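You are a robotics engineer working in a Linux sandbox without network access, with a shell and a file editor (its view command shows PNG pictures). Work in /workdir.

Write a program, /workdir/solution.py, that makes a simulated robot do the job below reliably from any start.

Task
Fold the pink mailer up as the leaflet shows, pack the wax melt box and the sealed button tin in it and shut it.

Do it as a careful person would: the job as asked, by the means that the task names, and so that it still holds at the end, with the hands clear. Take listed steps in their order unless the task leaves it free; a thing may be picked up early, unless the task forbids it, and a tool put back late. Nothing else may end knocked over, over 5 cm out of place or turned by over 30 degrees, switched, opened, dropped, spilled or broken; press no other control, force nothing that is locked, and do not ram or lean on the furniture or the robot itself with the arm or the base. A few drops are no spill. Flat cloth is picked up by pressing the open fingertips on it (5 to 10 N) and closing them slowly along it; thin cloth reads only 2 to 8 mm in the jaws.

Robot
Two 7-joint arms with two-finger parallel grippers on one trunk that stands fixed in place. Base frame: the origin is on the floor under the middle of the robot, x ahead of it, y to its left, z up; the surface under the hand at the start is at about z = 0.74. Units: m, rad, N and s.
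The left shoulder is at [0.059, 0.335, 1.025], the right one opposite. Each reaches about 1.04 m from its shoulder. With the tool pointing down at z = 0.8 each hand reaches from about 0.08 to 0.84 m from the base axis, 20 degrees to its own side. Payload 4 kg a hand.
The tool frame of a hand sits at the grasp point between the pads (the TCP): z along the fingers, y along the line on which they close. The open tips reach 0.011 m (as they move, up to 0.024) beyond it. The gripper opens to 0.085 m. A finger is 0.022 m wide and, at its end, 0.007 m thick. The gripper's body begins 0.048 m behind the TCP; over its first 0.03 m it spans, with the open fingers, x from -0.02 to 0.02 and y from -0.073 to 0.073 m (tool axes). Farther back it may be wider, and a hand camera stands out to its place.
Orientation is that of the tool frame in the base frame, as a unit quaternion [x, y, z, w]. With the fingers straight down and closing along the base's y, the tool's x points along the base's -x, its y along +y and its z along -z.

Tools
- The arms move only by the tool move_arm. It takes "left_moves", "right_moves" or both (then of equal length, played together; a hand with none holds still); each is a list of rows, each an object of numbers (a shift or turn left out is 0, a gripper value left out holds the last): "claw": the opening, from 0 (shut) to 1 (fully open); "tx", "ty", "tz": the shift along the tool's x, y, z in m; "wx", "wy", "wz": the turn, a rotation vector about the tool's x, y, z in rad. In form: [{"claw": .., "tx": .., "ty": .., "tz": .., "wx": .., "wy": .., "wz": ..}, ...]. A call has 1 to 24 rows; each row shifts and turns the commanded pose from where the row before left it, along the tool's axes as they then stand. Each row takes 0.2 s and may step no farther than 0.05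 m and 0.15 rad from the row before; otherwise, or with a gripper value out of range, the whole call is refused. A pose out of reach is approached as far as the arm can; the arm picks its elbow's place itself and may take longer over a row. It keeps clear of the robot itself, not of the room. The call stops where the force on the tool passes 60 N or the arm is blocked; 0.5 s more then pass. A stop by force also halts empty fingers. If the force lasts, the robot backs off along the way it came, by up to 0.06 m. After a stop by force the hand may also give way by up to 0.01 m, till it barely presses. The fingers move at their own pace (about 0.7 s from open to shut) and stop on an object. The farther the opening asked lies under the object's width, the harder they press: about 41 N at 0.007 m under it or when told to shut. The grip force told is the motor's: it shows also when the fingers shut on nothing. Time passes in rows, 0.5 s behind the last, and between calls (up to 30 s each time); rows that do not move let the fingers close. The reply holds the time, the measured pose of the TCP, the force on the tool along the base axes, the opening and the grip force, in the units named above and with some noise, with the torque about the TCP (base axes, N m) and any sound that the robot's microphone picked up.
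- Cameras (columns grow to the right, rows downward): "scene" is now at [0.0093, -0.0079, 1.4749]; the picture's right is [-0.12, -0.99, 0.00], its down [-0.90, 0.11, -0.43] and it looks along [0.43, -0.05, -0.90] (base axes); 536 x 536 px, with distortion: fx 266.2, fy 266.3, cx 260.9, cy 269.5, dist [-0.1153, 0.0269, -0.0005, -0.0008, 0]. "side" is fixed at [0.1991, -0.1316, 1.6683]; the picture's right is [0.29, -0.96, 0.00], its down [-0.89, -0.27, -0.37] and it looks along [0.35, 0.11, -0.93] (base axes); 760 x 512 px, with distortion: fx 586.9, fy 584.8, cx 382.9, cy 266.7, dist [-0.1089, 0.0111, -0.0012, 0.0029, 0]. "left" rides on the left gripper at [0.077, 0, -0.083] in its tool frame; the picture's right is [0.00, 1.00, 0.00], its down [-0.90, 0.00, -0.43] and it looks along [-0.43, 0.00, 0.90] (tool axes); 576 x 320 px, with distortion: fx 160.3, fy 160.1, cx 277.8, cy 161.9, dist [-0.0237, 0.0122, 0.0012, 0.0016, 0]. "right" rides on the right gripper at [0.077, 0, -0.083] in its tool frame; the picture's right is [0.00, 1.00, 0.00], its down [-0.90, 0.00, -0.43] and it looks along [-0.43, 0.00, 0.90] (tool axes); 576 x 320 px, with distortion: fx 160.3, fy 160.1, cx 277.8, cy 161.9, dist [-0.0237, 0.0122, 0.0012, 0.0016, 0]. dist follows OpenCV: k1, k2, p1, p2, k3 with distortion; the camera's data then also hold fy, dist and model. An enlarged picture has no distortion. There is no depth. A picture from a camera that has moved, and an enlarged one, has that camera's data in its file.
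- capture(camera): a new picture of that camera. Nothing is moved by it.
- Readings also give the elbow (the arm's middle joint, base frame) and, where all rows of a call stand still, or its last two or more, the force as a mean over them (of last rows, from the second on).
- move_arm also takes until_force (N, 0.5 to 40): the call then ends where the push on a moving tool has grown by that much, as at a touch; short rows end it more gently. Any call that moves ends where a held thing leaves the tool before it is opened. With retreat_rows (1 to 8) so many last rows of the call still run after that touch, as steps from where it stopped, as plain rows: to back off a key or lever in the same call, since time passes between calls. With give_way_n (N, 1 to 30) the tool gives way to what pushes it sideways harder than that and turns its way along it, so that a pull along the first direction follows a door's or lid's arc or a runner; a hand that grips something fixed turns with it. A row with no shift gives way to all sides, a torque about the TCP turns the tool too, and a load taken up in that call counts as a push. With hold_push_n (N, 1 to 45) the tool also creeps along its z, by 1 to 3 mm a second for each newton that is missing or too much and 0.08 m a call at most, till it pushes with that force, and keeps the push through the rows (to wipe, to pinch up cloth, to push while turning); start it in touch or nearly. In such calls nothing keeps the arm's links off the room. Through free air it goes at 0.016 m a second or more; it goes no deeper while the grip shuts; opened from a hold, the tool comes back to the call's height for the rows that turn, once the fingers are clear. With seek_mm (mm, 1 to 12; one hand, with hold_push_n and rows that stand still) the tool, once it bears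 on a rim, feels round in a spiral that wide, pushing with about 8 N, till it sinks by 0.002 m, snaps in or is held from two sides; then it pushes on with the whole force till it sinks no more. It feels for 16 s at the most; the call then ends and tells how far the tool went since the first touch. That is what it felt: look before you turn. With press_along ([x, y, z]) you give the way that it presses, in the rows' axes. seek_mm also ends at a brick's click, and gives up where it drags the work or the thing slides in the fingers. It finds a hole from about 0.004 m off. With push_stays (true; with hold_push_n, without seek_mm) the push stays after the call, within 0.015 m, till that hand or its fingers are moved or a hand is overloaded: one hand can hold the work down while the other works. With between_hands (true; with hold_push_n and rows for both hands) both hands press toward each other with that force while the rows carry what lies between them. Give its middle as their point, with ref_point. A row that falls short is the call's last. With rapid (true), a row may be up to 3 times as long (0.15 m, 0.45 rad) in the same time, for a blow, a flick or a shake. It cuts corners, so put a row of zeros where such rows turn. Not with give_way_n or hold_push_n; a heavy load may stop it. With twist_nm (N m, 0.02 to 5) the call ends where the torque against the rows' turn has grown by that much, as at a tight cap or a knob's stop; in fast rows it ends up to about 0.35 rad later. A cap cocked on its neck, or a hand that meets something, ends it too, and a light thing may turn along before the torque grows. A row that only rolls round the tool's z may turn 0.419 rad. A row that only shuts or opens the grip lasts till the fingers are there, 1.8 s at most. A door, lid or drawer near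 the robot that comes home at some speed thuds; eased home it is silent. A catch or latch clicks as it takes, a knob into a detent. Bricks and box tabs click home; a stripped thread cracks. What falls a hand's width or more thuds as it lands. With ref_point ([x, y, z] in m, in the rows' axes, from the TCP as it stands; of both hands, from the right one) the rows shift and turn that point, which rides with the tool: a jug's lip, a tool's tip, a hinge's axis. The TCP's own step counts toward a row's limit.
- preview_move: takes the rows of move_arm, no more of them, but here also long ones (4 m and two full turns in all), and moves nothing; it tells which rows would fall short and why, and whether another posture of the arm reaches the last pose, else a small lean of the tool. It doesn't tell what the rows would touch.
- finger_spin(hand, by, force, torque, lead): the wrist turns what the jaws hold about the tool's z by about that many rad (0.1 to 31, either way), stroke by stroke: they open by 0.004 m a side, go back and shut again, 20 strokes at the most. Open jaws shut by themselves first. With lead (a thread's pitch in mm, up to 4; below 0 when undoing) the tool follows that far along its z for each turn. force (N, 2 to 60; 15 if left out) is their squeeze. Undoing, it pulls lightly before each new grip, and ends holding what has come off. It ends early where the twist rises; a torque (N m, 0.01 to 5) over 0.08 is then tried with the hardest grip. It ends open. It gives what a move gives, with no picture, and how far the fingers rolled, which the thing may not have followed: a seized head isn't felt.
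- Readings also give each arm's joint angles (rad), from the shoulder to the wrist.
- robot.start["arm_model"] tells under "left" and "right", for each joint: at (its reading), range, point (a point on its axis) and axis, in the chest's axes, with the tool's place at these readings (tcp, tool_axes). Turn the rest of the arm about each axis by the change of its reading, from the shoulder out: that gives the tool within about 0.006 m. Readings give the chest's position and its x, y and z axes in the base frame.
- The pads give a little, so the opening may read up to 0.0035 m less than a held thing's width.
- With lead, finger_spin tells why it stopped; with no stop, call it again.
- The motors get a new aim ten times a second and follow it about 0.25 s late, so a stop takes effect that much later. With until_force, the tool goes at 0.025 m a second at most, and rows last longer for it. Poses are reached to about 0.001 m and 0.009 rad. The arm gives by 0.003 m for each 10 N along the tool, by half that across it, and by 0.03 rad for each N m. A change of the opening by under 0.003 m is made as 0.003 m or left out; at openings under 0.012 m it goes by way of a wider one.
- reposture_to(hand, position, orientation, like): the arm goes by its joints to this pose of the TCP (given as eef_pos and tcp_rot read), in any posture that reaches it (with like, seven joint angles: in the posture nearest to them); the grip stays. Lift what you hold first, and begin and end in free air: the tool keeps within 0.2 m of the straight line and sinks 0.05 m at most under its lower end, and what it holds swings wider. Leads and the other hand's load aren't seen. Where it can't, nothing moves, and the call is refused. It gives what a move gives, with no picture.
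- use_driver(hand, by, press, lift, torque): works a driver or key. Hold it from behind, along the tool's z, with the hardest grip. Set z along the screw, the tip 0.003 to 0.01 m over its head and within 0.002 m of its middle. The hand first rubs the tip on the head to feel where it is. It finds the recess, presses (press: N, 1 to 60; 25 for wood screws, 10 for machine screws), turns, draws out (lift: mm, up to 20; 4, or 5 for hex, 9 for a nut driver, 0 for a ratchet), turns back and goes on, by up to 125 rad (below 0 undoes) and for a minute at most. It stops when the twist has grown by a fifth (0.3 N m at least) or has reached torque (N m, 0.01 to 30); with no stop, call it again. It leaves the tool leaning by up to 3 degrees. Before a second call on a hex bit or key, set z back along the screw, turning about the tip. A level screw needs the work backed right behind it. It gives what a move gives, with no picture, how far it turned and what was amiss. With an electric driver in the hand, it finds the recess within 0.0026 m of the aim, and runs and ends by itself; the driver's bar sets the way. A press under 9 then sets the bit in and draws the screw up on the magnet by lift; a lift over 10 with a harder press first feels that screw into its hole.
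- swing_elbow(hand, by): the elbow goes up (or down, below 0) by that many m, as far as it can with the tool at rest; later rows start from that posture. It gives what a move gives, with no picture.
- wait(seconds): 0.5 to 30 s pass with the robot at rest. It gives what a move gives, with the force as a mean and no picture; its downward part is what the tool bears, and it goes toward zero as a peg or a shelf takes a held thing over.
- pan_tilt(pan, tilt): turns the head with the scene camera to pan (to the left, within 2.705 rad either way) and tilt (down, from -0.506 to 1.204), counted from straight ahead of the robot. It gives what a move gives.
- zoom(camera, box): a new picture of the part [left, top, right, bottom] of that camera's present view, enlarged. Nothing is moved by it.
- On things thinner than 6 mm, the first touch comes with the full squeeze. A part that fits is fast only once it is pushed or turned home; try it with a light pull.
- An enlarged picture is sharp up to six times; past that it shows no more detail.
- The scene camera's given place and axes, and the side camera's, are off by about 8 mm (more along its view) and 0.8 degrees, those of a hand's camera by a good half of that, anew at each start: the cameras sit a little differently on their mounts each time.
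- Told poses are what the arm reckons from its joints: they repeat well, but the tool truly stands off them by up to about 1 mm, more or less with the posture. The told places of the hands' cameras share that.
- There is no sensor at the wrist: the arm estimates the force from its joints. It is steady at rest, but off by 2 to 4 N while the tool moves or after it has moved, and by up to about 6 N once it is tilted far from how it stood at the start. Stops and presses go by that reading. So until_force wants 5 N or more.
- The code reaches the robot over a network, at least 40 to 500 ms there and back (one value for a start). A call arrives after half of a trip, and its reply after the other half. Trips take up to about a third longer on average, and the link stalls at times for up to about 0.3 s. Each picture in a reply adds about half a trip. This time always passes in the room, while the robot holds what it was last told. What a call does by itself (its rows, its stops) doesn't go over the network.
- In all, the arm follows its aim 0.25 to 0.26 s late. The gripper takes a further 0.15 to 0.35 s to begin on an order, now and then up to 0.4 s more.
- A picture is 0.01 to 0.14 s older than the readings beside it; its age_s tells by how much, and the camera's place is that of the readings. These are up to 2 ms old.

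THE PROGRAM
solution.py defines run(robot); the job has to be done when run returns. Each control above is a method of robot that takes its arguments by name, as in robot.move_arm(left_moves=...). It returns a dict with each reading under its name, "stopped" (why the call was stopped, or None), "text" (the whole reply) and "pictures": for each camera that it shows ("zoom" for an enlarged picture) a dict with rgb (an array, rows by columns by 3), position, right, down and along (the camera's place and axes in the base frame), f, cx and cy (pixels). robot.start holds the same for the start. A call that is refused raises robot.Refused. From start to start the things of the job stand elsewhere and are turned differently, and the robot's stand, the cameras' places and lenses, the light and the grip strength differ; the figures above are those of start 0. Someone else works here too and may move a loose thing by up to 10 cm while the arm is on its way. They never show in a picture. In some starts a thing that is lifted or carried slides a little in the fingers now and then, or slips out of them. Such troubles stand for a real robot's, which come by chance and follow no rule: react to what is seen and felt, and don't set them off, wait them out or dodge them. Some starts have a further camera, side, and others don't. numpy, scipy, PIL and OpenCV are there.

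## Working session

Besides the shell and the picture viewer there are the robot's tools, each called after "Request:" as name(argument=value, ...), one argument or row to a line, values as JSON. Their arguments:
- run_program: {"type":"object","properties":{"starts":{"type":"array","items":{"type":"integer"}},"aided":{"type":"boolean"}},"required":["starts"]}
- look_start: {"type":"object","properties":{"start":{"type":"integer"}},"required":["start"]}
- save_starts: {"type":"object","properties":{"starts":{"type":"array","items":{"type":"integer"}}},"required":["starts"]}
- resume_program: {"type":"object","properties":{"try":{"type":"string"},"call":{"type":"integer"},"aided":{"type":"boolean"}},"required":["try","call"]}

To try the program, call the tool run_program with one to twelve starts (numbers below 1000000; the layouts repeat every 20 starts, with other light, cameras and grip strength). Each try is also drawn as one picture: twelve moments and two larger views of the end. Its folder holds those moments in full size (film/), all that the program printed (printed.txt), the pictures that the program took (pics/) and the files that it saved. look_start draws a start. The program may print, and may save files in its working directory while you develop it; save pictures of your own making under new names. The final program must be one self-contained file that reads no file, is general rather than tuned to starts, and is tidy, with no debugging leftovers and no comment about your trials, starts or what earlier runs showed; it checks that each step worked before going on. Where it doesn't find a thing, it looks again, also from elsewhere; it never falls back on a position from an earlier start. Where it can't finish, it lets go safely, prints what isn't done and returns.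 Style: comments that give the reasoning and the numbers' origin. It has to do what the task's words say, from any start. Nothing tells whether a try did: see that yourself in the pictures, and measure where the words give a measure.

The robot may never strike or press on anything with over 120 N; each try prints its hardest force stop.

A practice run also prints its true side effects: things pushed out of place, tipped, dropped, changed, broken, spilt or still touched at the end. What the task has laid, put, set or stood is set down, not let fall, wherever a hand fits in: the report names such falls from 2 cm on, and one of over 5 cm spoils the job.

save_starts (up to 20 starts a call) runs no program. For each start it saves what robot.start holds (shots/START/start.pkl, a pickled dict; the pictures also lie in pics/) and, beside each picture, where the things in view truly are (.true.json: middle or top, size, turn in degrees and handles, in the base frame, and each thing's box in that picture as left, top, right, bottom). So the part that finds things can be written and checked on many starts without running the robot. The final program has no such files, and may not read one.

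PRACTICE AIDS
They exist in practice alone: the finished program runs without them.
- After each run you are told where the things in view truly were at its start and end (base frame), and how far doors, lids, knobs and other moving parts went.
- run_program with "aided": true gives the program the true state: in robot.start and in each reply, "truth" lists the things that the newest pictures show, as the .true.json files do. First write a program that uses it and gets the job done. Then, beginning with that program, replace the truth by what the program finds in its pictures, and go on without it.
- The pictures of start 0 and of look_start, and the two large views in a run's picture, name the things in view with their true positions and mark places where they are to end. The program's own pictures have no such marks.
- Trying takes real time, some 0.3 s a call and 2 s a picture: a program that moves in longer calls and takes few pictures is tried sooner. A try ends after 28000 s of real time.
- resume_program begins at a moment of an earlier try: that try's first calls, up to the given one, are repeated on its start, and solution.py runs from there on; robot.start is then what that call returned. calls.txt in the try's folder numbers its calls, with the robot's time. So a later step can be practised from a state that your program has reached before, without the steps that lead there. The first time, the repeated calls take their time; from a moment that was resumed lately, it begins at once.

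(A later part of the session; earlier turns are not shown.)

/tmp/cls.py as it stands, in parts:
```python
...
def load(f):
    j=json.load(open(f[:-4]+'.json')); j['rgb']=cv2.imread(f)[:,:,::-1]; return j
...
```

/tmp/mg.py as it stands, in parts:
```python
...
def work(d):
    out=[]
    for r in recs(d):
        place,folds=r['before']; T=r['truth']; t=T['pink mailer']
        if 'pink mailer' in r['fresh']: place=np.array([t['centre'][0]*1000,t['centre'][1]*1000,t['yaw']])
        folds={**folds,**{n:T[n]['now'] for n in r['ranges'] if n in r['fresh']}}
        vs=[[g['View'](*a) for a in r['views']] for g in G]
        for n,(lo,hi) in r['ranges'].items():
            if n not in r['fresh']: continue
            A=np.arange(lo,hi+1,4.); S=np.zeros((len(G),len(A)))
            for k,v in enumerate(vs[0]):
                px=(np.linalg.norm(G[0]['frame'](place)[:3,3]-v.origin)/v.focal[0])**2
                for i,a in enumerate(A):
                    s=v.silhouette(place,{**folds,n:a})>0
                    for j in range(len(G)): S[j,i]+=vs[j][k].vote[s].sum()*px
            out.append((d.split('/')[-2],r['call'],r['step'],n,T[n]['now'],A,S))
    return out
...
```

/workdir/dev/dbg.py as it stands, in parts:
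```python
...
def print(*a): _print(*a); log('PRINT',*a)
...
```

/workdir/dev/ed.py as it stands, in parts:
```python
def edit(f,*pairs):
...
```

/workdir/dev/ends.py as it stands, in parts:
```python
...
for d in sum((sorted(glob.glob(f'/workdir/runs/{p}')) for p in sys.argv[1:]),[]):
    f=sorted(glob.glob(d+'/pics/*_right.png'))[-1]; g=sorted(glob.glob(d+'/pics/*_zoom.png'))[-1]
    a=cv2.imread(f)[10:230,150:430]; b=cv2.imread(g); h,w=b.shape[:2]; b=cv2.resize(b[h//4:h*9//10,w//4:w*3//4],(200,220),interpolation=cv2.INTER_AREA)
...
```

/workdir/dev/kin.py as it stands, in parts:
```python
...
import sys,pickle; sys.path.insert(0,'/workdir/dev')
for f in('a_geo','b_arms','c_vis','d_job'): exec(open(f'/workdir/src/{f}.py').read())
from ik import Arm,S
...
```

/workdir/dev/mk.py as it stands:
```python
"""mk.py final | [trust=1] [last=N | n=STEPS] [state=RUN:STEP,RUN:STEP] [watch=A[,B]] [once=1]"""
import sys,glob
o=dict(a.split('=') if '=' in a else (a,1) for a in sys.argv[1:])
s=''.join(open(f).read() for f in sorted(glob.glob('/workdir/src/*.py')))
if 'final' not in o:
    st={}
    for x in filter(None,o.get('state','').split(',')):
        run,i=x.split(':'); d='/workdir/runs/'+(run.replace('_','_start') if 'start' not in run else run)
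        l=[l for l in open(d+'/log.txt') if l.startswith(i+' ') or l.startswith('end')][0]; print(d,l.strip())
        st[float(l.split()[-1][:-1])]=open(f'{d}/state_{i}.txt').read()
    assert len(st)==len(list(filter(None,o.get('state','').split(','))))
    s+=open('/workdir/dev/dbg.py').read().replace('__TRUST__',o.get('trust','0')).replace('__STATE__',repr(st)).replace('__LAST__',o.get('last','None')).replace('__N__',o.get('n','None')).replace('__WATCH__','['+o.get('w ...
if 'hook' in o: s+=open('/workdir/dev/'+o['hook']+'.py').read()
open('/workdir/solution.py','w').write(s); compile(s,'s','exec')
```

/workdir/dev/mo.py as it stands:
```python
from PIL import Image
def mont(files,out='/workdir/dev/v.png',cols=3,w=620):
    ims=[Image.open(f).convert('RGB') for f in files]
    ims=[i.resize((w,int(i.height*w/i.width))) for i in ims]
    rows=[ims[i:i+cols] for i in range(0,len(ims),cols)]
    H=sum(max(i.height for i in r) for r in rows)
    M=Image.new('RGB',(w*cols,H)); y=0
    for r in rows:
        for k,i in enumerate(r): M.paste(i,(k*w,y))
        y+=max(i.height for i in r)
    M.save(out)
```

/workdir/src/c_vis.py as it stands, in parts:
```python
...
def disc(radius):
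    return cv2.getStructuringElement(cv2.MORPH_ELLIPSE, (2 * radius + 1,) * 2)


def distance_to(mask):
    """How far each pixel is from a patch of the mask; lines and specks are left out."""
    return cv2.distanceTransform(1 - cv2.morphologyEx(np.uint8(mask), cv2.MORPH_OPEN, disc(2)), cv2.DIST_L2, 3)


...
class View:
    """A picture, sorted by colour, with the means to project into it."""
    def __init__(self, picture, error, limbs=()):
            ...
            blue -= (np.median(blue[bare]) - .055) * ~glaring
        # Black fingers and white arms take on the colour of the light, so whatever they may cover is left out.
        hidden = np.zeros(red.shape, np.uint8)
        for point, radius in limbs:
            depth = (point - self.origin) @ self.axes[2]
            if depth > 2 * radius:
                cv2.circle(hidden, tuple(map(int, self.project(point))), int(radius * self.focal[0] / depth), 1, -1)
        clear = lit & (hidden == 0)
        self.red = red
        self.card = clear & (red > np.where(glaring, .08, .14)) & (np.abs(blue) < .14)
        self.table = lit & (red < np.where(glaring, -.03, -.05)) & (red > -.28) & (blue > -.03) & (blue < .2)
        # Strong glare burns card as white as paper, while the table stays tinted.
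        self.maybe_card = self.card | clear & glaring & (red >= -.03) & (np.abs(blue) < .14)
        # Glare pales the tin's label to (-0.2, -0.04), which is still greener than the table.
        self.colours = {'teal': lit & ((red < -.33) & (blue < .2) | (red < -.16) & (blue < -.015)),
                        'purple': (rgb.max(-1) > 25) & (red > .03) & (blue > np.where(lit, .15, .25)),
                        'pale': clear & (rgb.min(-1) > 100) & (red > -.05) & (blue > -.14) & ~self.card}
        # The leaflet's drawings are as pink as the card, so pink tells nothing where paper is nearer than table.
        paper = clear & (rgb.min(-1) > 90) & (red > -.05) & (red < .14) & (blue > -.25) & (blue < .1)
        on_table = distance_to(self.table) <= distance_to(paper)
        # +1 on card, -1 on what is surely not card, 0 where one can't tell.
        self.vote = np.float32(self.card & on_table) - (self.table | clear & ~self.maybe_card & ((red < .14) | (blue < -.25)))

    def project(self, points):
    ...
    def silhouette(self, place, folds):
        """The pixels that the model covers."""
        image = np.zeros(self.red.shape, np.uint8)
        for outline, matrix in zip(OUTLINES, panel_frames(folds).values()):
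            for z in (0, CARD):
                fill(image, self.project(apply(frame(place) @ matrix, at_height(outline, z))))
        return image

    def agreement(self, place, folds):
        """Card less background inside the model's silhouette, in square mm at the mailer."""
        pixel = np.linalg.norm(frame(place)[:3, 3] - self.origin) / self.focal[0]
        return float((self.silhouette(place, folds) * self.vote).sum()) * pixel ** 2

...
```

```bash
cd /workdir; python3 - <<'E'
import glob,json
for f in('a_geo','b_arms'): exec(open(f'/workdir/src/{f}.py').read())
s=open('/workdir/src/c_vis.py').read().replace("        self.red = red\n","        self.red = red; self.blue=blue; self.rgb=rgb\n").replace("        on_table = distance","        self.paper=paper\n        on_table = distance")
exec(s)
from PIL import Image
o=[]
for d in sorted(glob.glob('runs/06[58]_start*')):
    fs=sorted(glob.glob(d+'/pics/*_right.png'))
    f=[x for x in fs if 100<int(x.split('/')[-1][:3])][0]
    for f in (f,sorted(glob.glob(d+'/pics/*_zoom.png'))[3]):
        p=json.load(open(f[:-3]+'json')); p['rgb']=np.array(Image.open(f).convert('RGB')); v=View(p,np.zeros(6))
        m=cv2.morphologyEx(np.uint8(v.paper),cv2.MORPH_OPEN,disc(3))>0
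        m[:,:(300 if 'right' in f else 0)]=0
        if m.sum()>300: o.append((np.median(v.red[m]),np.median(v.blue[m]),np.median(v.rgb.min(-1)[m]),m.mean()))
o=np.array(o); print(len(o)); print(np.percentile(o,[0,10,50,90,100],axis=0).round(3))
E
sed -n 14,22p src/c_vis.py; sed -n 62,76p src/c_vis.py
```

```text
47
[[ 2.00000e-03 -1.09000e-01  1.00353e+02  1.80000e-02]
 [ 4.10000e-02 -8.70000e-02  1.46538e+02  3.00000e-02]
 [ 5.80000e-02 -7.90000e-02  1.63664e+02  9.30000e-02]
 [ 6.60000e-02 -7.00000e-02  2.14464e+02  2.21000e-01]
 [ 8.30000e-02 -4.00000e-03  2.53708e+02  3.97000e-01]]
    cv2.fillPoly(image, [np.round(np.multiply(outline, 16)).astype(np.int32)], value, shift=4)


def disc(radius):
    return cv2.getStructuringElement(cv2.MORPH_ELLIPSE, (2 * radius + 1,) * 2)


def distance_to(mask):
    """How far each pixel is from a patch of the mask; lines and specks are left out."""
        # Black fingers and white arms take on the colour of the light, so whatever they may cover is left out.
        hidden = np.zeros(red.shape, np.uint8)
        for point, radius in limbs:
            depth = (point - self.origin) @ self.axes[2]
            if depth > 2 * radius:
                cv2.circle(hidden, tuple(map(int, self.project(point))), int(radius * self.focal[0] / depth), 1, -1)
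        clear = lit & (hidden == 0)
        self.red = red
        self.card = clear & (red > np.where(glaring, .08, .14)) & (np.abs(blue) < .14)
        self.table = lit & (red < np.where(glaring, -.03, -.05)) & (red > -.28) & (blue > -.03) & (blue < .2)
        # Strong glare burns card as white as paper, while the table stays tinted.
        self.maybe_card = self.card | clear & glaring & (red >= -.03) & (np.abs(blue) < .14)
        # Glare pales the tin's label to (-0.2, -0.04), which is still greener than the table.
        self.colours = {'teal': lit & ((red < -.33) & (blue < .2) | (red < -.16) & (blue < -.015)),
                        'purple': (rgb.max(-1) > 25) & (red > .03) & (blue > np.where(lit, .15, .25)),
```

```bash
cd /workdir; python3 - <<'E'
exec(open('/workdir/dev/ed.py').read())
edit('src/c_vis.py',("""        # The leaflet's drawings are as pink as the card, so pink tells nothing where paper is nearer than table.
        paper = clear & (rgb.min(-1) > 90) & (red > -.05) & (red < .14) & (blue > -.25) & (blue < .1)
        on_table = distance_to(self.table) <= distance_to(paper)
        # +1 on card, -1 on what is surely not card, 0 where one can't tell.
        self.vote = np.float32(self.card & on_table) - (self.table | clear & ~self.maybe_card & ((red < .14) | (blue < -.25)))
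""","""        # The leaflet's drawings are as pink as the card, so pink tells nothing where its paper, at (0.06, -0.08),
        # is nearer than the table.
        paper = clear & (rgb.min(-1) > 75) & (red > -.05) & (red < .14) & (blue > -.25) & (blue < .1)
        surely_card = self.card & (distance_to(self.table) <= distance_to(paper))
        not_card = self.table | clear & ~self.maybe_card & ((red < .14) | (blue < -.25))
        self.vote = np.float32(surely_card) - not_card  # 0 where one can't tell
"""))
E
cat > /tmp/fb.py <<'E'
import os; os.environ['OMP_NUM_THREADS']=os.environ['OPENBLAS_NUM_THREADS']='1'
import glob,json,numpy as np,cv2
from PIL import Image
from multiprocessing import Pool
def env(d):
    g={}
    for f in sorted(glob.glob(d+'/*.py')): exec(open(f).read(),g)
    return g
G=[env('/workdir/dev/src_065'),env('/workdir/src')]
def work(f):
    p=json.load(open(f[:-3]+'json')); p['rgb']=np.array(Image.open(f).convert('RGB')); o=[]
    for g in G:
        v=g['View'](p,np.zeros(6)); pl,sc=g['search_mailer'](v,g['BENCH'],{},260,180,inset=.5); pl=g['search_mailer'](v,pl,{},20,8)[0]; o.append([*pl,sc])
    return f,o
fs=[sorted(glob.glob(d+'/pics/*_scene.png'))[1] for d in sorted(glob.glob('/workdir/runs/0[56][5789]_start*')) if len(glob.glob(d+'/pics/*_scene.png'))>1 and len(glob.glob(d+'/pics/000_scene.png'))]
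with Pool(2) as p: R=p.map(work,fs)
a=np.array([r[1] for r in R]); print(len(a),'scores old/new',np.percentile(a[:,:,3],[0,10,50],axis=0).round(2).T,'max place diff',np.abs(a[:,0,:3]-a[:,1,:3]).max(0))
for f,o in R:
    if o[0][3]-o[1][3]>.04: print(f,np.round(o,2).tolist())
E
time python3 /tmp/fb.py; python3 /tmp/mg.py 070,057,058,049 /workdir/dev/src_065,/workdir/src | cut -c1-150
```

```text
53 scores old/new [[0.03 1.   1.  ]
 [0.01 0.94 1.  ]] max place diff [ 5. 10.  2.]
/workdir/runs/057_start16/pics/005_scene.png [[380.0, 70.0, -102.0, 1.0], [380.0, 60.0, -100.0, 0.95]]
/workdir/runs/057_start26/pics/005_scene.png [[430.0, 50.0, -76.0, 1.0], [435.0, 50.0, -76.0, 0.95]]
/workdir/runs/057_start29/pics/005_scene.png [[475.0, -25.0, 40.0, 1.0], [475.0, -25.0, 40.0, 0.89]]
/workdir/runs/057_start8/pics/005_scene.png [[385.0, 100.0, -94.0, 1.0], [385.0, 100.0, -94.0, 0.82]]
/workdir/runs/059_start746/pics/005_scene.png [[425.0, 35.0, -74.0, 1.0], [425.0, 35.0, -74.0, 0.94]]
/workdir/runs/065_start2016/pics/005_scene.png [[390.0, 60.0, -102.0, 1.0], [390.0, 60.0, -102.0, 0.95]]
/workdir/runs/065_start2046/pics/005_scene.png [[435.0, 35.0, -76.0, 1.0], [435.0, 35.0, -76.0, 0.82]]
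/workdir/runs/065_start2088/pics/005_scene.png [[395.0, 85.0, -94.0, 0.97], [395.0, 80.0, -94.0, 0.4]]
fold the back wall     back              24 | min   -364 p10   2025 med   7256 | min   8742 p10  10792 med  13611
fold the front wall    front             48 | min   2151 p10   2395 med   5489 | min   1980 p10   2285 med   5489
fold the left ears     back              24 | min  -1139 p10   3555 med  51027 | min   6726 p10   8912 med  15313
fold the left ears     left back ear     24 | min     -7 p10     13 med     64 | min     -7 p10     11 med     63
fold the left ears     left front ear    24 | min    -31 p10    -15 med      0 | min    -31 p10    -15 med      0
fold the right ears    back              24 | min   1730 p10   3621 med  53113 | min   7055 p10  10512 med  18781
fold the right ears    right back ear    24 | min    -65 p10     -4 med     39 | min    -65 p10     -4 med     39
fold the right ears    right front ear   24 | min    -14 p10     -8 med      0 | min    -14 p10     -8 med      0
fold the wings         left wing          9 | min   1413 p10   1460 med   1715 | min   1480 p10   1542 med   1759
fold the wings         right wing         6 | min -20897 p10 -17817 med  -5161 | min -23057 p10 -21179 med  -7764
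lock the left wall     back               5 | min  44223 p10  47153 med  54792 | min  12504 p10  14316 med  21008
lock the left wall     left outer        30 | min   4145 p10   4484 med   4776 | min   4145 p10   4484 med   4776
lock the right wall    back               1 | min   6480 p10   6480 med   6480 | min  17065 p10  17065 med  17065
lock the right wall    right front ear    1 | min      0 p10      0 med      0 | min      0 p10      0 med      0
lock the right wall    right outer       23 | min   2731 p10   3888 med   4411 | min   2731 p10   3888 med   4411
probe                  back               1 | min  -3551 p10  -3551 med  -3551 | min  11154 p10  11154 med  11154
shut the lid           lid                3 | min  10954 p10  11611 med  14239 | min  10954 p10  11551 med  13935
real	0m40.838s
user	1m11.585s
sys	0m4.172s
```

```bash
cd /workdir; python3 - <<'E'
exec(open('/workdir/dev/ed.py').read())
edit('src/c_vis.py',("""        # The leaflet's drawings are as pink as the card, so pink tells nothing where its paper, at (0.06, -0.08),
        # is nearer than the table.
        paper = clear & (rgb.min(-1) > 75) & (red > -.05) & (red < .14) & (blue > -.25) & (blue < .1)
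        surely_card = self.card & (distance_to(self.table) <= distance_to(paper))
        not_card = self.table | clear & ~self.maybe_card & ((red < .14) | (blue < -.25))
        self.vote = np.float32(surely_card) - not_card  # 0 where one can't tell
""","""        # +1 on card, -1 on what is surely not card, 0 where one can't tell.
        self.vote = np.float32(self.card) - (self.table | clear & ~self.maybe_card & ((red < .14) | (blue < -.25)))
        # The leaflet's drawings are as pink as the card and would pass for a lid that leans back. So for the
        # creases, pink does not count where paper, measured at (0.06, -0.08), is nearer to it than the table.
        paper = clear & (rgb.min(-1) > 75) & (red > -.05) & (red < .14) & (blue > -.25) & (blue < .1)
        self.strict_vote = self.vote - (self.card & (distance_to(paper) < distance_to(self.table)))
"""),("self.silhouette(place, folds) * self.vote)","self.silhouette(place, folds) * self.strict_vote)"))
E
sed -i 's/vs\[j\]\[k\].vote\[s\]/getattr(vs[j][k],"strict_vote",vs[j][k].vote)[s]/' /tmp/mg.py
sed -i 's/if o\[0\]\[3\]-o\[1\]\[3\]>.04/if o[0][3]-o[1][3]>.04 or o[1][3]<.9/' /tmp/fb.py
python3 /tmp/fb.py; time timeout 500 python3 /tmp/cmp2.py 070,057,058 /workdir/dev/src_065,/workdir/src plain
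```

```text
53 scores old/new [[0.03 1.   1.  ]
 [0.03 1.   1.  ]] max place diff [0. 0. 0.]
/workdir/runs/065_start2052/pics/005_scene.png [[355.0, -65.0, -56.0, 0.03], [355.0, -65.0, -56.0, 0.03]]
plain /workdir/dev/src_065 278 failed 0 place [0.9 1.6 3.3] angles [ 0.9  5.8 58.5] >12: 1
plain /workdir/src 278 failed 0 place [0.9 1.6 3.4] angles [ 0.9  5.6 11. ] >12: 0
070:6001 64 probe plain fail 0/0 0.7/0.6 back 89 (old 30) true 89
057:18 275 fold the wings plain fail 0/0 1.0/1.0 right wing 93 (old 100) true nan
real	2m46.930s
user	5m21.531s
sys	0m0.752s
```

```bash
cd /workdir; cat runs/065_start2052/printed.txt; ls runs/065_start2052/pics | grep png | head -16 | tr '\n' ' '; python3 - <<'E'
exec(open('/workdir/dev/mo.py').read())
import glob
p='/workdir/runs/065_start2052/pics/'
z=sorted(glob.glob(p+'*_zoom.png'))
mont([p+'005_scene.png',z[0],z[12]],w=500)
E
```

```text
The mailer is folded, packed and shut.
000_left.png 000_right.png 000_scene.png 000_side.png 005_scene.png 007_right.png 011_zoom.png 014_right.png 016_right.png 019_right.png 024_left.png 027_left.png 029_left.png 034_zoom.png 035_zoom.png 036_zoom.png 
```

View /workdir/dev/v.png

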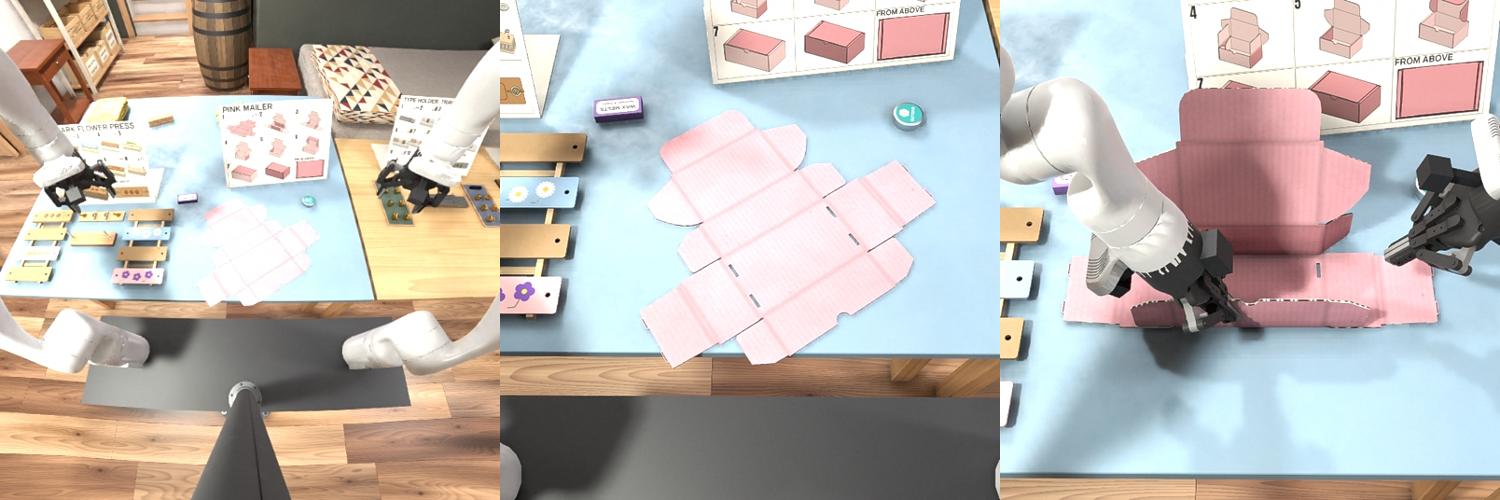

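```bash
cd /workdir; python3 dev/mk.py final; awk 'length>120' solution.py | wc -l; python3 -m pyflakes solution.py 2>&1 | head; cp solution.py dev/final_075.py; cp -r src dev/src_075; python3 dev/ends.py '068_*'; cat dev/ends.py
```

```text
0
python3.13: No module named pyflakes
import sys,glob,cv2,numpy as np
ims=[]
for d in sum((sorted(glob.glob(f'/workdir/runs/{p}')) for p in sys.argv[1:]),[]):
    f=sorted(glob.glob(d+'/pics/*_right.png'))[-1]; g=sorted(glob.glob(d+'/pics/*_zoom.png'))[-1]
    a=cv2.imread(f)[10:230,150:430]; b=cv2.imread(g); h,w=b.shape[:2]; b=cv2.resize(b[h//4:h*9//10,w//4:w*3//4],(200,220),interpolation=cv2.INTER_AREA)
    im=np.hstack([a,b]); cv2.putText(im,d.split('start')[1],(4,18),0,.6,(0,0,255),2); ims.append(im)
while len(ims)%3: ims.append(ims[0]*0)
cv2.imwrite('/workdir/dev/v.png',np.vstack([np.hstack(ims[i:i+3]) for i in range(0,len(ims),3)]))
```

Request:
run_program(
  starts=[20001,20108,20216,20306,20400,20502,20607,20710,20812,20914,21015,21117],
)

```text
start 20001: the program ran to its end; ended at 736 s after 327 calls; force stops 0; side effects: none; picture: runs/075_start20001/film.png
truly, at the start (base frame, m): pink mailer middle [0.338, -0.014, 0.741], turned -67.0 degrees; wax melt box middle [0.642, 0.285, 0.748], turned -62.0 degrees; pink mailer inside top [0.342, -0.013, 0.743], turned -67.0 degrees; sealed button tin middle [0.59, -0.238, 0.748], turned -53.0 degrees; pink mailer right inner wall middle [0.414, -0.196, 0.741], turned to 0.0 degrees (shut 90.0, open 0.0); pink mailer right wall top middle [0.4, -0.164, 0.741], turned to 0.0 degrees (shut 90.0, open 0.0); pink mailer right outer wall middle [0.386, -0.131, 0.741], turned to -0.0 degrees (shut 90.0, open 0.0); pink mailer right back ear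 middle [0.459, -0.087, 0.741], turned to 0.0 degrees (shut 90.0, open 0.0); pink mailer right lid wing middle [0.534, -0.047, 0.741], turned to 0.0 degrees (shut 90.0, open 0.0); pink mailer left lid wing middle [0.453, 0.148, 0.741], turned to 0.0 degrees (shut 90.0, open 0.0); pink mailer left back ear middle [0.372, 0.122, 0.741], turned to 0.0 degrees (shut 90.0, open 0.0); pink mailer right front ear middle [0.304, -0.151, 0.741], turned to -0.0 degrees (shut 90.0, open 0.0); pink mailer lid middle [0.494, 0.05, 0.741], turned to -0.0 degrees (shut 90.0, open 0.0); brass v letter middle [0.54, -0.477, 0.754], turned -90.0 degrees; pink mailer back wall middle [0.417, 0.018, 0.741], turned to -0.0 degrees (shut 90.0, open 0.0); pink mailer left outer wall middle [0.29, 0.102, 0.741], turned to -0.0 degrees (shut 90.0, open 0.0)
truly, at the end (base frame, m): pink mailer middle [0.454, 0.001, 0.741], turned -89.0 degrees; wax melt box middle [0.452, 0.041, 0.751], turned -179.0 degrees; pink mailer inside top [0.458, 0.001, 0.743], turned -89.0 degrees; corrugated card layer middle [0.379, 0.462, 0.754], turned -90.0 degrees; ribbed drying rack middle [0.421, 0.462, 0.746], turned -90.0 degrees; blue daisy blotter middle [0.462, 0.462, 0.754], turned -90.0 degrees; pink viola blotter middle [0.296, 0.462, 0.754], turned -90.0 degrees; corrugated card layer middle [0.545, 0.462, 0.754], turned -90.0 degrees; brass v letter middle [0.54, -0.477, 0.754], turned -90.0 degrees; brass k letter middle [0.54, -0.527, 0.754], turned -90.0 degrees; brass diamond ornament middle [0.606, -0.477, 0.754], turned -90.0 degrees; pink mailer left wall top middle [0.453, 0.091, 0.806], turned to 91.9 degrees (shut 90.0, open 0.0); pink mailer right wall top middle [0.455, -0.089,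 0.806], turned to 92.9 degrees (shut 90.0, open 0.0); brass e letter middle [0.606, -0.527, 0.754], turned -90.0 degrees; brass wing nut middle [0.548, 0.598, 0.757], turned -90.0 degrees; pink mailer left front ear middle [0.423, 0.091, 0.773], turned to 89.5 degrees (shut 90.0, open 0.0)
truly, parts that move: pink mailer right inner wall turns from 90 (shut) to 0 (open) degrees: 0 at the start, 0 to 99.7 on the way, 86.5 at the end; pink mailer right wall top turns from 90 (shut) to 0 (open) degrees: 0 at the start, 0 to 99.4 on the way, 92.9 at the end; pink mailer right outer wall turns from 90 (shut) to 0 (open) degrees: -0 at the start, -0 to 90.4 on the way, 89.6 at the end; pink mailer right back ear turns from 90 (shut) to 0 (open) degrees: 0 at the start, -70.2 to 170.2 on the way, 89.5 at the end; pink mailer right lid wing turns from 90 (shut) to 0 (open) degrees: 0 at the start, -4.7 to 172 on the way, 91.7 at the end; pink mailer left lid wing turns from 90 (shut) to 0 (open) degrees: 0 at the start, 0 to 172 on the way, 91.8 at the end; pink mailer left back ear turns from 90 (shut) to 0 (open) degrees: 0 at the start, -38.9 to 168.7 on the way, 89.5 at the end; pink mailer right front ear turns from 90 (shut) to 0 (open) degrees: -0 at the start, -3.3 to 167 on the way, 89.5 at the end
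The mailer is folded, packed and shut.

start 20108: the program ran to its end; ended at 771 s after 341 calls; force stops 0; side effects: none; picture: runs/075_start20108/film.png
truly, at the start (base frame, m): pink mailer middle [0.387, 0.097, 0.741], turned -95.0 degrees; wax melt box middle [0.577, 0.315, 0.748], turned 28.0 degrees; pink mailer inside top [0.391, 0.096, 0.743], turned -95.0 degrees; sealed button tin middle [0.571, -0.136, 0.748], turned -112.0 degrees; pink mailer left inner wall middle [0.403, 0.293, 0.741], turned to 0.0 degrees (shut 90.0, open 0.0); corrugated card layer middle [0.545, 0.512, 0.754], turned -90.0 degrees; pink mailer left wall top middle [0.4, 0.258, 0.741], turned to 0.0 degrees (shut 90.0, open 0.0); blue daisy blotter middle [0.462, 0.512, 0.754], turned -90.0 degrees; pink mailer left back ear middle [0.479, 0.203, 0.741], turned to 0.0 degrees (shut 90.0, open 0.0); pink mailer left lid wing middle [0.563, 0.189, 0.741], turned to 0.0 degrees (shut 90.0, open 0.0); pink mailer right lid wing middle [0.546, -0.023, 0.741], turned to 0.0 degrees (shut 90.0, open 0.0); pink mailer left outer wall middle [0.397, 0.222, 0.741], turned to -0.0 degrees (shut 90.0, open 0.0); pink mailer right back ear middle [0.461, -0.023, 0.741], turned to 0.0 degrees (shut 90.0, open 0.0); ribbed drying rack middle [0.421, 0.512, 0.746], turned -90.0 degrees; pink mailer right inner wall middle [0.371, -0.1, 0.741], turned to 0.0 degrees (shut 90.0, open 0.0); corrugated card layer middle [0.379, 0.512, 0.754], turned -90.0 degrees
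truly, at the end (base frame, m): pink mailer middle [0.452, 0.003, 0.741], turned -89.0 degrees; wax melt box middle [0.452, 0.043, 0.751], turned 2.0 degrees; pink mailer inside top [0.456, 0.003, 0.743], turned -89.0 degrees; sealed button tin middle [0.452, -0.016, 0.751], turned -116.0 degrees; corrugated card layer middle [0.379, 0.512, 0.754], turned -90.0 degrees; ribbed drying rack middle [0.421, 0.512, 0.746], turned -90.0 degrees; blue daisy blotter middle [0.462, 0.512, 0.754], turned -90.0 degrees; pink viola blotter middle [0.296, 0.512, 0.754], turned -90.0 degrees; brass v letter middle [0.54, -0.427, 0.754], turned -90.0 degrees; brass k letter middle [0.54, -0.477, 0.754], turned -90.0 degrees; corrugated card layer middle [0.545, 0.512, 0.754], turned -90.0 degrees; brass diamond ornament middle [0.606, -0.427, 0.754], turned -90.0 degrees; brass e letter middle [0.606, -0.477, 0.754], turned -90.0 degrees; pink mailer left wall top middle [0.45, 0.093, 0.806], turned to 92.5 degrees (shut 90.0, open 0.0); pink mailer right wall top middle [0.454, -0.087, 0.806], turned to 91.5 degrees (shut 90.0, open 0.0); green type tray middle [0.625, -0.452, 0.744], turned -90.0 degrees
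truly, parts that move: pink mailer left inner wall turns from 90 (shut) to 0 (open) degrees: 0 at the start, 0 to 99.8 on the way, 86.9 at the end; pink mailer left wall top turns from 90 (shut) to 0 (open) degrees: 0 at the start, -0.1 to 99.3 on the way, 92.5 at the end; pink mailer left back ear turns from 90 (shut) to 0 (open) degrees: 0 at the start, -39.2 to 167 on the way, 89.5 at the end; pink mailer left lid wing turns from 90 (shut) to 0 (open) degrees: 0 at the start, 0 to 172 on the way, 91.3 at the end; pink mailer right lid wing turns from 90 (shut) to 0 (open) degrees: 0 at the start, -2.6 to 172 on the way, 91.3 at the end; pink mailer left outer wall turns from 90 (shut) to 0 (open) degrees: -0 at the start, -1.6 to 90.4 on the way, 89.6 at the end; pink mailer right back ear turns from 90 (shut) to 0 (open) degrees: 0 at the start, -70.7 to 168.4 on the way, 89.5 at the end; pink mailer right inner wall turns from 90 (shut) to 0 (open) degrees: 0 at the start, 0 to 110.6 on the way, 87.8 at the end
The mailer is folded, packed and shut.

start 20216: the program ran to its end; ended at 781 s after 342 calls; force stops 0; side effects: none; picture: runs/075_start20216/film.png
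truly, at the start (base frame, m): pink mailer middle [0.39, 0.067, 0.741], turned -102.0 degrees; wax melt box middle [0.455, 0.369, 0.748], turned 107.0 degrees; pink mailer inside top [0.394, 0.066, 0.743], turned -102.0 degrees; sealed button tin middle [0.501, -0.154, 0.748], turned 51.0 degrees; pink mailer left inner wall middle [0.431, 0.26, 0.741], turned to 0.0 degrees (shut 90.0, open 0.0); pink mailer left wall top middle [0.424, 0.226, 0.741], turned to 0.0 degrees (shut 90.0, open 0.0); pink mailer left outer wall middle [0.416, 0.19, 0.741], turned to -0.0 degrees (shut 90.0, open 0.0); pink mailer right back ear middle [0.448, -0.061, 0.741], turned to 0.0 degrees (shut 90.0, open 0.0); pink mailer left back ear middle [0.495, 0.16, 0.741], turned to 0.0 degrees (shut 90.0, open 0.0); pink mailer right lid wing middle [0.532, -0.072, 0.741], turned to 0.0 degrees (shut 90.0, open 0.0); pink mailer right outer wall middle [0.363, -0.056, 0.741], turned to -0.0 degrees (shut 90.0, open 0.0); pink mailer left front ear middle [0.332, 0.195, 0.741], turned to -0.0 degrees (shut 90.0, open 0.0); pink mailer right wall top middle [0.356, -0.091, 0.741], turned to 0.0 degrees (shut 90.0, open 0.0); pink mailer right inner wall middle [0.348, -0.125, 0.741], turned to 0.0 degrees (shut 90.0, open 0.0); pink mailer back wall middle [0.473, 0.049, 0.741], turned to -0.0 degrees (shut 90.0, open 0.0); pink mailer left lid wing middle [0.577, 0.135, 0.741], turned to 0.0 degrees (shut 90.0, open 0.0)
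truly, at the end (base frame, m): pink mailer middle [0.45, 0.0, 0.741], turned -90.0 degrees; wax melt box middle [0.447, 0.041, 0.751], turned 0.0 degrees; pink mailer inside top [0.454, 0.0, 0.743], turned -90.0 degrees; sealed button tin middle [0.449, -0.018, 0.751], turned 134.0 degrees; brass v letter middle [0.54, -0.377, 0.754], turned -90.0 degrees; brass k letter middle [0.54, -0.427, 0.754], turned -90.0 degrees; corrugated card layer middle [0.379, 0.562, 0.754], turned -90.0 degrees; ribbed drying rack middle [0.421, 0.562, 0.746], turned -90.0 degrees; blue daisy blotter middle [0.462, 0.562, 0.754], turned -90.0 degrees; pink viola blotter middle [0.296, 0.562, 0.754], turned -90.0 degrees; brass diamond ornament middle [0.606, -0.377, 0.754], turned -90.0 degrees; brass e letter middle [0.606, -0.427, 0.754], turned -90.0 degrees; corrugated card layer middle [0.545, 0.562, 0.754], turned -90.0 degrees; pink mailer left wall top middle [0.45, 0.091, 0.806], turned to 92.9 degrees (shut 90.0, open 0.0); pink mailer right wall top middle [0.449, -0.09, 0.806], turned to 92.9 degrees (shut 90.0, open 0.0); green type tray middle [0.625, -0.402, 0.744], turned -90.0 degrees
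truly, parts that move: pink mailer left inner wall turns from 90 (shut) to 0 (open) degrees: 0 at the start, 0 to 110.3 on the way, 86.5 at the end; pink mailer left wall top turns from 90 (shut) to 0 (open) degrees: 0 at the start, -0.1 to 99.1 on the way, 92.9 at the end; pink mailer left outer wall turns from 90 (shut) to 0 (open) degrees: -0 at the start, -1.4 to 90.4 on the way, 89.6 at the end; pink mailer right back ear turns from 90 (shut) to 0 (open) degrees: 0 at the start, -73 to 171.1 on the way, 89.5 at the end; pink mailer left back ear turns from 90 (shut) to 0 (open) degrees: 0 at the start, -40.8 to 167.6 on the way, 89.5 at the end; pink mailer right lid wing turns from 90 (shut) to 0 (open) degrees: 0 at the start, -3.9 to 172 on the way, 91.9 at the end; pink mailer right outer wall turns from 90 (shut) to 0 (open) degrees: -0 at the start, -0.1 to 90.4 on the way, 89.6 at the end; pink mailer left front ear turns from 90 (shut) to 0 (open) degrees: -0 at the start, -5 to 169.7 on the way, 89.5 at the end
The mailer is folded, packed and shut.

start 20306: the program ran to its end; ended at 895 s after 390 calls; force stops 0; side effects: none; picture: runs/075_start20306/film.png
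truly, at the start (base frame, m): pink mailer middle [0.438, 0.03, 0.741], turned -75.0 degrees; wax melt box middle [0.508, 0.25, 0.748], turned -140.0 degrees; pink mailer inside top [0.442, 0.031, 0.743], turned -75.0 degrees; sealed button tin middle [0.485, -0.26, 0.748], turned 30.0 degrees; pink mailer right inner wall middle [0.489, -0.16, 0.741], turned to 0.0 degrees (shut 90.0, open 0.0); pink mailer right wall top middle [0.48, -0.126, 0.741], turned to 0.0 degrees (shut 90.0, open 0.0); pink mailer left inner wall middle [0.386, 0.22, 0.741], turned to 0.0 degrees (shut 90.0, open 0.0); pink mailer left back ear middle [0.489, 0.161, 0.741], turned to 0.0 degrees (shut 90.0, open 0.0); pink mailer left wall top middle [0.395, 0.186, 0.741], turned to 0.0 degrees (shut 90.0, open 0.0); pink mailer right outer wall middle [0.471, -0.091, 0.741], turned to -0.0 degrees (shut 90.0, open 0.0); blue daisy blotter middle [0.512, 0.412, 0.754], turned -90.0 degrees; pink mailer left lid wing middle [0.572, 0.176, 0.741], turned to 0.0 degrees (shut 90.0, open 0.0); corrugated card layer middle [0.429, 0.412, 0.754], turned -90.0 degrees; pink mailer left outer wall middle [0.405, 0.152, 0.741], turned to -0.0 degrees (shut 90.0, open 0.0); ribbed drying rack middle [0.471, 0.412, 0.746], turned -90.0 degrees; pink mailer right front ear middle [0.387, -0.101, 0.741], turned to -0.0 degrees (shut 90.0, open 0.0)
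truly, at the end (base frame, m): pink mailer middle [0.452, 0.001, 0.741], turned -91.0 degrees; wax melt box middle [0.454, 0.044, 0.751], turned 180.0 degrees; pink mailer inside top [0.456, 0.001, 0.743], turned -91.0 degrees; sealed button tin middle [0.451, -0.018, 0.751], turned -139.0 degrees; pink viola blotter middle [0.346, 0.412, 0.754], turned -90.0 degrees; corrugated card layer middle [0.429, 0.412, 0.754], turned -90.0 degrees; ribbed drying rack middle [0.471, 0.412, 0.746], turned -90.0 degrees; blue daisy blotter middle [0.512, 0.412, 0.754], turned -90.0 degrees; corrugated card layer middle [0.595, 0.412, 0.754], turned -90.0 degrees; pink mailer left wall top middle [0.453, 0.091, 0.806], turned to 92.9 degrees (shut 90.0, open 0.0); pink mailer right wall top middle [0.451, -0.089, 0.806], turned to 92.7 degrees (shut 90.0, open 0.0); brass v letter middle [0.59, -0.527, 0.754], turned -90.0 degrees; flower press base middle [0.492, 0.62, 0.772], turned -90.0 degrees; brass wing nut middle [0.598, 0.548, 0.757], turned -90.0 degrees; pink mailer left front ear middle [0.423, 0.091, 0.773], turned to 89.5 degrees (shut 90.0, open 0.0); pink mailer left outer wall middle [0.453, 0.094, 0.774], turned to 89.6 degrees (shut 90.0, open 0.0)
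truly, parts that move: pink mailer right inner wall turns from 90 (shut) to 0 (open) degrees: 0 at the start, 0 to 99.9 on the way, 86.7 at the end; pink mailer right wall top turns from 90 (shut) to 0 (open) degrees: 0 at the start, 0 to 99.5 on the way, 92.7 at the end; pink mailer left inner wall turns from 90 (shut) to 0 (open) degrees: 0 at the start, 0 to 99.4 on the way, 86.5 at the end; pink mailer left back ear turns from 90 (shut) to 0 (open) degrees: 0 at the start, -34.8 to 167 on the way, 89.5 at the end; pink mailer left wall top turns from 90 (shut) to 0 (open) degrees: 0 at the start, 0 to 99.4 on the way, 92.9 at the end; pink mailer right outer wall turns from 90 (shut) to 0 (open) degrees: -0 at the start, -0 to 90.4 on the way, 89.6 at the end; pink mailer left lid wing turns from 90 (shut) to 0 (open) degrees: 0 at the start, 0 to 172 on the way, 91.9 at the end; pink mailer left outer wall turns from 90 (shut) to 0 (open) degrees: -0 at the start, -0 to 90.4 on the way, 89.6 at the end
pack the wax melt box: it slipped out of the fingers
The mailer is folded, packed and shut.

start 20400: the program ran to its end; ended at 1015 s after 429 calls; force stops 0; side effects: none; picture: runs/075_start20400/film.png
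truly, at the start (base frame, m): pink mailer middle [0.445, -0.039, 0.741], turned -104.0 degrees; wax melt box middle [0.638, 0.145, 0.748], turned -112.0 degrees; pink mailer inside top [0.449, -0.04, 0.743], turned -104.0 degrees; sealed button tin middle [0.599, -0.323, 0.748], turned -141.0 degrees; pink mailer left wall top middle [0.484, 0.118, 0.741], turned to 0.0 degrees (shut 90.0, open 0.0); pink mailer left back ear middle [0.553, 0.051, 0.741], turned to 0.0 degrees (shut 90.0, open 0.0); pink mailer left outer wall middle [0.475, 0.084, 0.741], turned to -0.0 degrees (shut 90.0, open 0.0); pink mailer left inner wall middle [0.492, 0.153, 0.741], turned to 0.0 degrees (shut 90.0, open 0.0); pink mailer left lid wing middle [0.634, 0.024, 0.741], turned to 0.0 degrees (shut 90.0, open 0.0); pink mailer left front ear middle [0.391, 0.091, 0.741], turned to -0.0 degrees (shut 90.0, open 0.0); pink mailer back wall middle [0.528, -0.059, 0.741], turned to -0.0 degrees (shut 90.0, open 0.0); pink mailer lid middle [0.609, -0.079, 0.741], turned to -0.0 degrees (shut 90.0, open 0.0); pink mailer right inner wall middle [0.399, -0.231, 0.741], turned to 0.0 degrees (shut 90.0, open 0.0); pink mailer front wall middle [0.363, -0.019, 0.741], turned to 0.0 degrees (shut 90.0, open 0.0); pink mailer right wall top middle [0.407, -0.196, 0.741], turned to 0.0 degrees (shut 90.0, open 0.0); pink mailer right back ear middle [0.5, -0.168, 0.741], turned to 0.0 degrees (shut 90.0, open 0.0)
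truly, at the end (base frame, m): pink mailer middle [0.452, 0.002, 0.741], turned -90.0 degrees; wax melt box middle [0.456, 0.042, 0.751], turned 1.0 degrees; pink mailer inside top [0.456, 0.001, 0.743], turned -90.0 degrees; sealed button tin middle [0.453, -0.017, 0.751], turned -113.0 degrees; pink viola blotter middle [0.346, 0.362, 0.754], turned -90.0 degrees; corrugated card layer middle [0.429, 0.362, 0.754], turned -90.0 degrees; ribbed drying rack middle [0.47, 0.362, 0.746], turned -90.0 degrees; blue daisy blotter middle [0.512, 0.362, 0.754], turned -90.0 degrees; corrugated card layer middle [0.595, 0.362, 0.754], turned -90.0 degrees; flower press base middle [0.492, 0.57, 0.772], turned -90.0 degrees; brass wing nut middle [0.598, 0.498, 0.757], turned -90.0 degrees; pink mailer left wall top middle [0.453, 0.092, 0.806], turned to 91.7 degrees (shut 90.0, open 0.0); pink mailer right wall top middle [0.452, -0.089, 0.806], turned to 91.3 degrees (shut 90.0, open 0.0); steel washer middle [0.598, 0.545, 0.756], turned -90.0 degrees; pink mailer left front ear middle [0.423, 0.092, 0.773], turned to 89.5 degrees (shut 90.0, open 0.0); pink mailer left outer wall middle [0.453, 0.095, 0.774], turned to 89.6 degrees (shut 90.0, open 0.0)
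truly, parts that move: pink mailer left wall top turns from 90 (shut) to 0 (open) degrees: 0 at the start, 0 to 99.1 on the way, 91.7 at the end; pink mailer left back ear turns from 90 (shut) to 0 (open) degrees: 0 at the start, -37.7 to 171.9 on the way, 89.5 at the end; pink mailer left outer wall turns from 90 (shut) to 0 (open) degrees: -0 at the start, -0.1 to 90.4 on the way, 89.6 at the end; pink mailer left inner wall turns from 90 (shut) to 0 (open) degrees: 0 at the start, 0 to 105 on the way, 87.7 at the end; pink mailer left lid wing turns from 90 (shut) to 0 (open) degrees: 0 at the start, 0 to 172 on the way, 93.8 at the end; pink mailer left front ear turns from 90 (shut) to 0 (open) degrees: -0 at the start, -4 to 164.6 on the way, 89.5 at the end; pink mailer back wall turns from 90 (shut) to 0 (open) degrees: -0 at the start, -0.3 to 159.4 on the way, 91.2 at the end; pink mailer lid turns from 90 (shut) to 0 (open) degrees: -0 at the start, -58 to 91.4 on the way, 91.4 at the end
lock the right wall: the right wall has not locked
The mailer is folded, packed and shut.

start 20502: the program ran to its end; ended at 721 s after 332 calls; force stops 0; side effects: none; picture: runs/075_start20502/film.png
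truly, at the start (base frame, m): pink mailer middle [0.449, 0.051, 0.741], turned -105.0 degrees; wax melt box middle [0.614, 0.274, 0.748], turned 165.0 degrees; pink mailer inside top [0.453, 0.05, 0.743], turned -105.0 degrees; sealed button tin middle [0.666, -0.204, 0.748], turned -160.0 degrees; pink mailer right back ear middle [0.5, -0.08, 0.741], turned to 0.0 degrees (shut 90.0, open 0.0); pink mailer right lid wing middle [0.583, -0.096, 0.741], turned to 0.0 degrees (shut 90.0, open 0.0); pink mailer right inner wall middle [0.397, -0.139, 0.741], turned to 0.0 degrees (shut 90.0, open 0.0); pink mailer right wall top middle [0.406, -0.105, 0.741], turned to 0.0 degrees (shut 90.0, open 0.0); pink mailer right outer wall middle [0.416, -0.07, 0.741], turned to -0.0 degrees (shut 90.0, open 0.0); pink mailer left wall top middle [0.492, 0.207, 0.741], turned to 0.0 degrees (shut 90.0, open 0.0); pink mailer left inner wall middle [0.502, 0.241, 0.741], turned to 0.0 degrees (shut 90.0, open 0.0); pink mailer left outer wall middle [0.483, 0.172, 0.741], turned to -0.0 degrees (shut 90.0, open 0.0); pink mailer left back ear middle [0.56, 0.138, 0.741], turned to 0.0 degrees (shut 90.0, open 0.0); pink mailer left front ear middle [0.399, 0.182, 0.741], turned to -0.0 degrees (shut 90.0, open 0.0); pink mailer back wall middle [0.531, 0.028, 0.741], turned to -0.0 degrees (shut 90.0, open 0.0); pink mailer lid middle [0.612, 0.006, 0.741], turned to -0.0 degrees (shut 90.0, open 0.0)
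truly, at the end (base frame, m): pink mailer middle [0.456, 0.002, 0.741], turned -90.0 degrees; wax melt box middle [0.459, 0.042, 0.751], turned 1.0 degrees; pink mailer inside top [0.46, 0.002, 0.743], turned -90.0 degrees; sealed button tin middle [0.456, -0.017, 0.751], turned -141.0 degrees; pink viola blotter middle [0.396, 0.512, 0.754], turned -90.0 degrees; corrugated card layer middle [0.479, 0.512, 0.754], turned -90.0 degrees; ribbed drying rack middle [0.521, 0.512, 0.746], turned -90.0 degrees; blue daisy blotter middle [0.562, 0.512, 0.754], turned -90.0 degrees; pink mailer left wall top middle [0.456, 0.092, 0.806], turned to 91.9 degrees (shut 90.0, open 0.0); pink mailer right wall top middle [0.457, -0.088, 0.806], turned to 91.9 degrees (shut 90.0, open 0.0); brass v letter middle [0.64, -0.427, 0.754], turned -90.0 degrees; brass k letter middle [0.64, -0.477, 0.754], turned -90.0 degrees; pink mailer left front ear middle [0.426, 0.092, 0.773], turned to 89.5 degrees (shut 90.0, open 0.0); pink mailer left outer wall middle [0.456, 0.096, 0.774], turned to 89.6 degrees (shut 90.0, open 0.0); pink mailer right front ear middle [0.427, -0.088, 0.773], turned to 89.5 degrees (shut 90.0, open 0.0); pink mailer right outer wall middle [0.457, -0.091, 0.774], turned to 89.6 degrees (shut 90.0, open 0.0)
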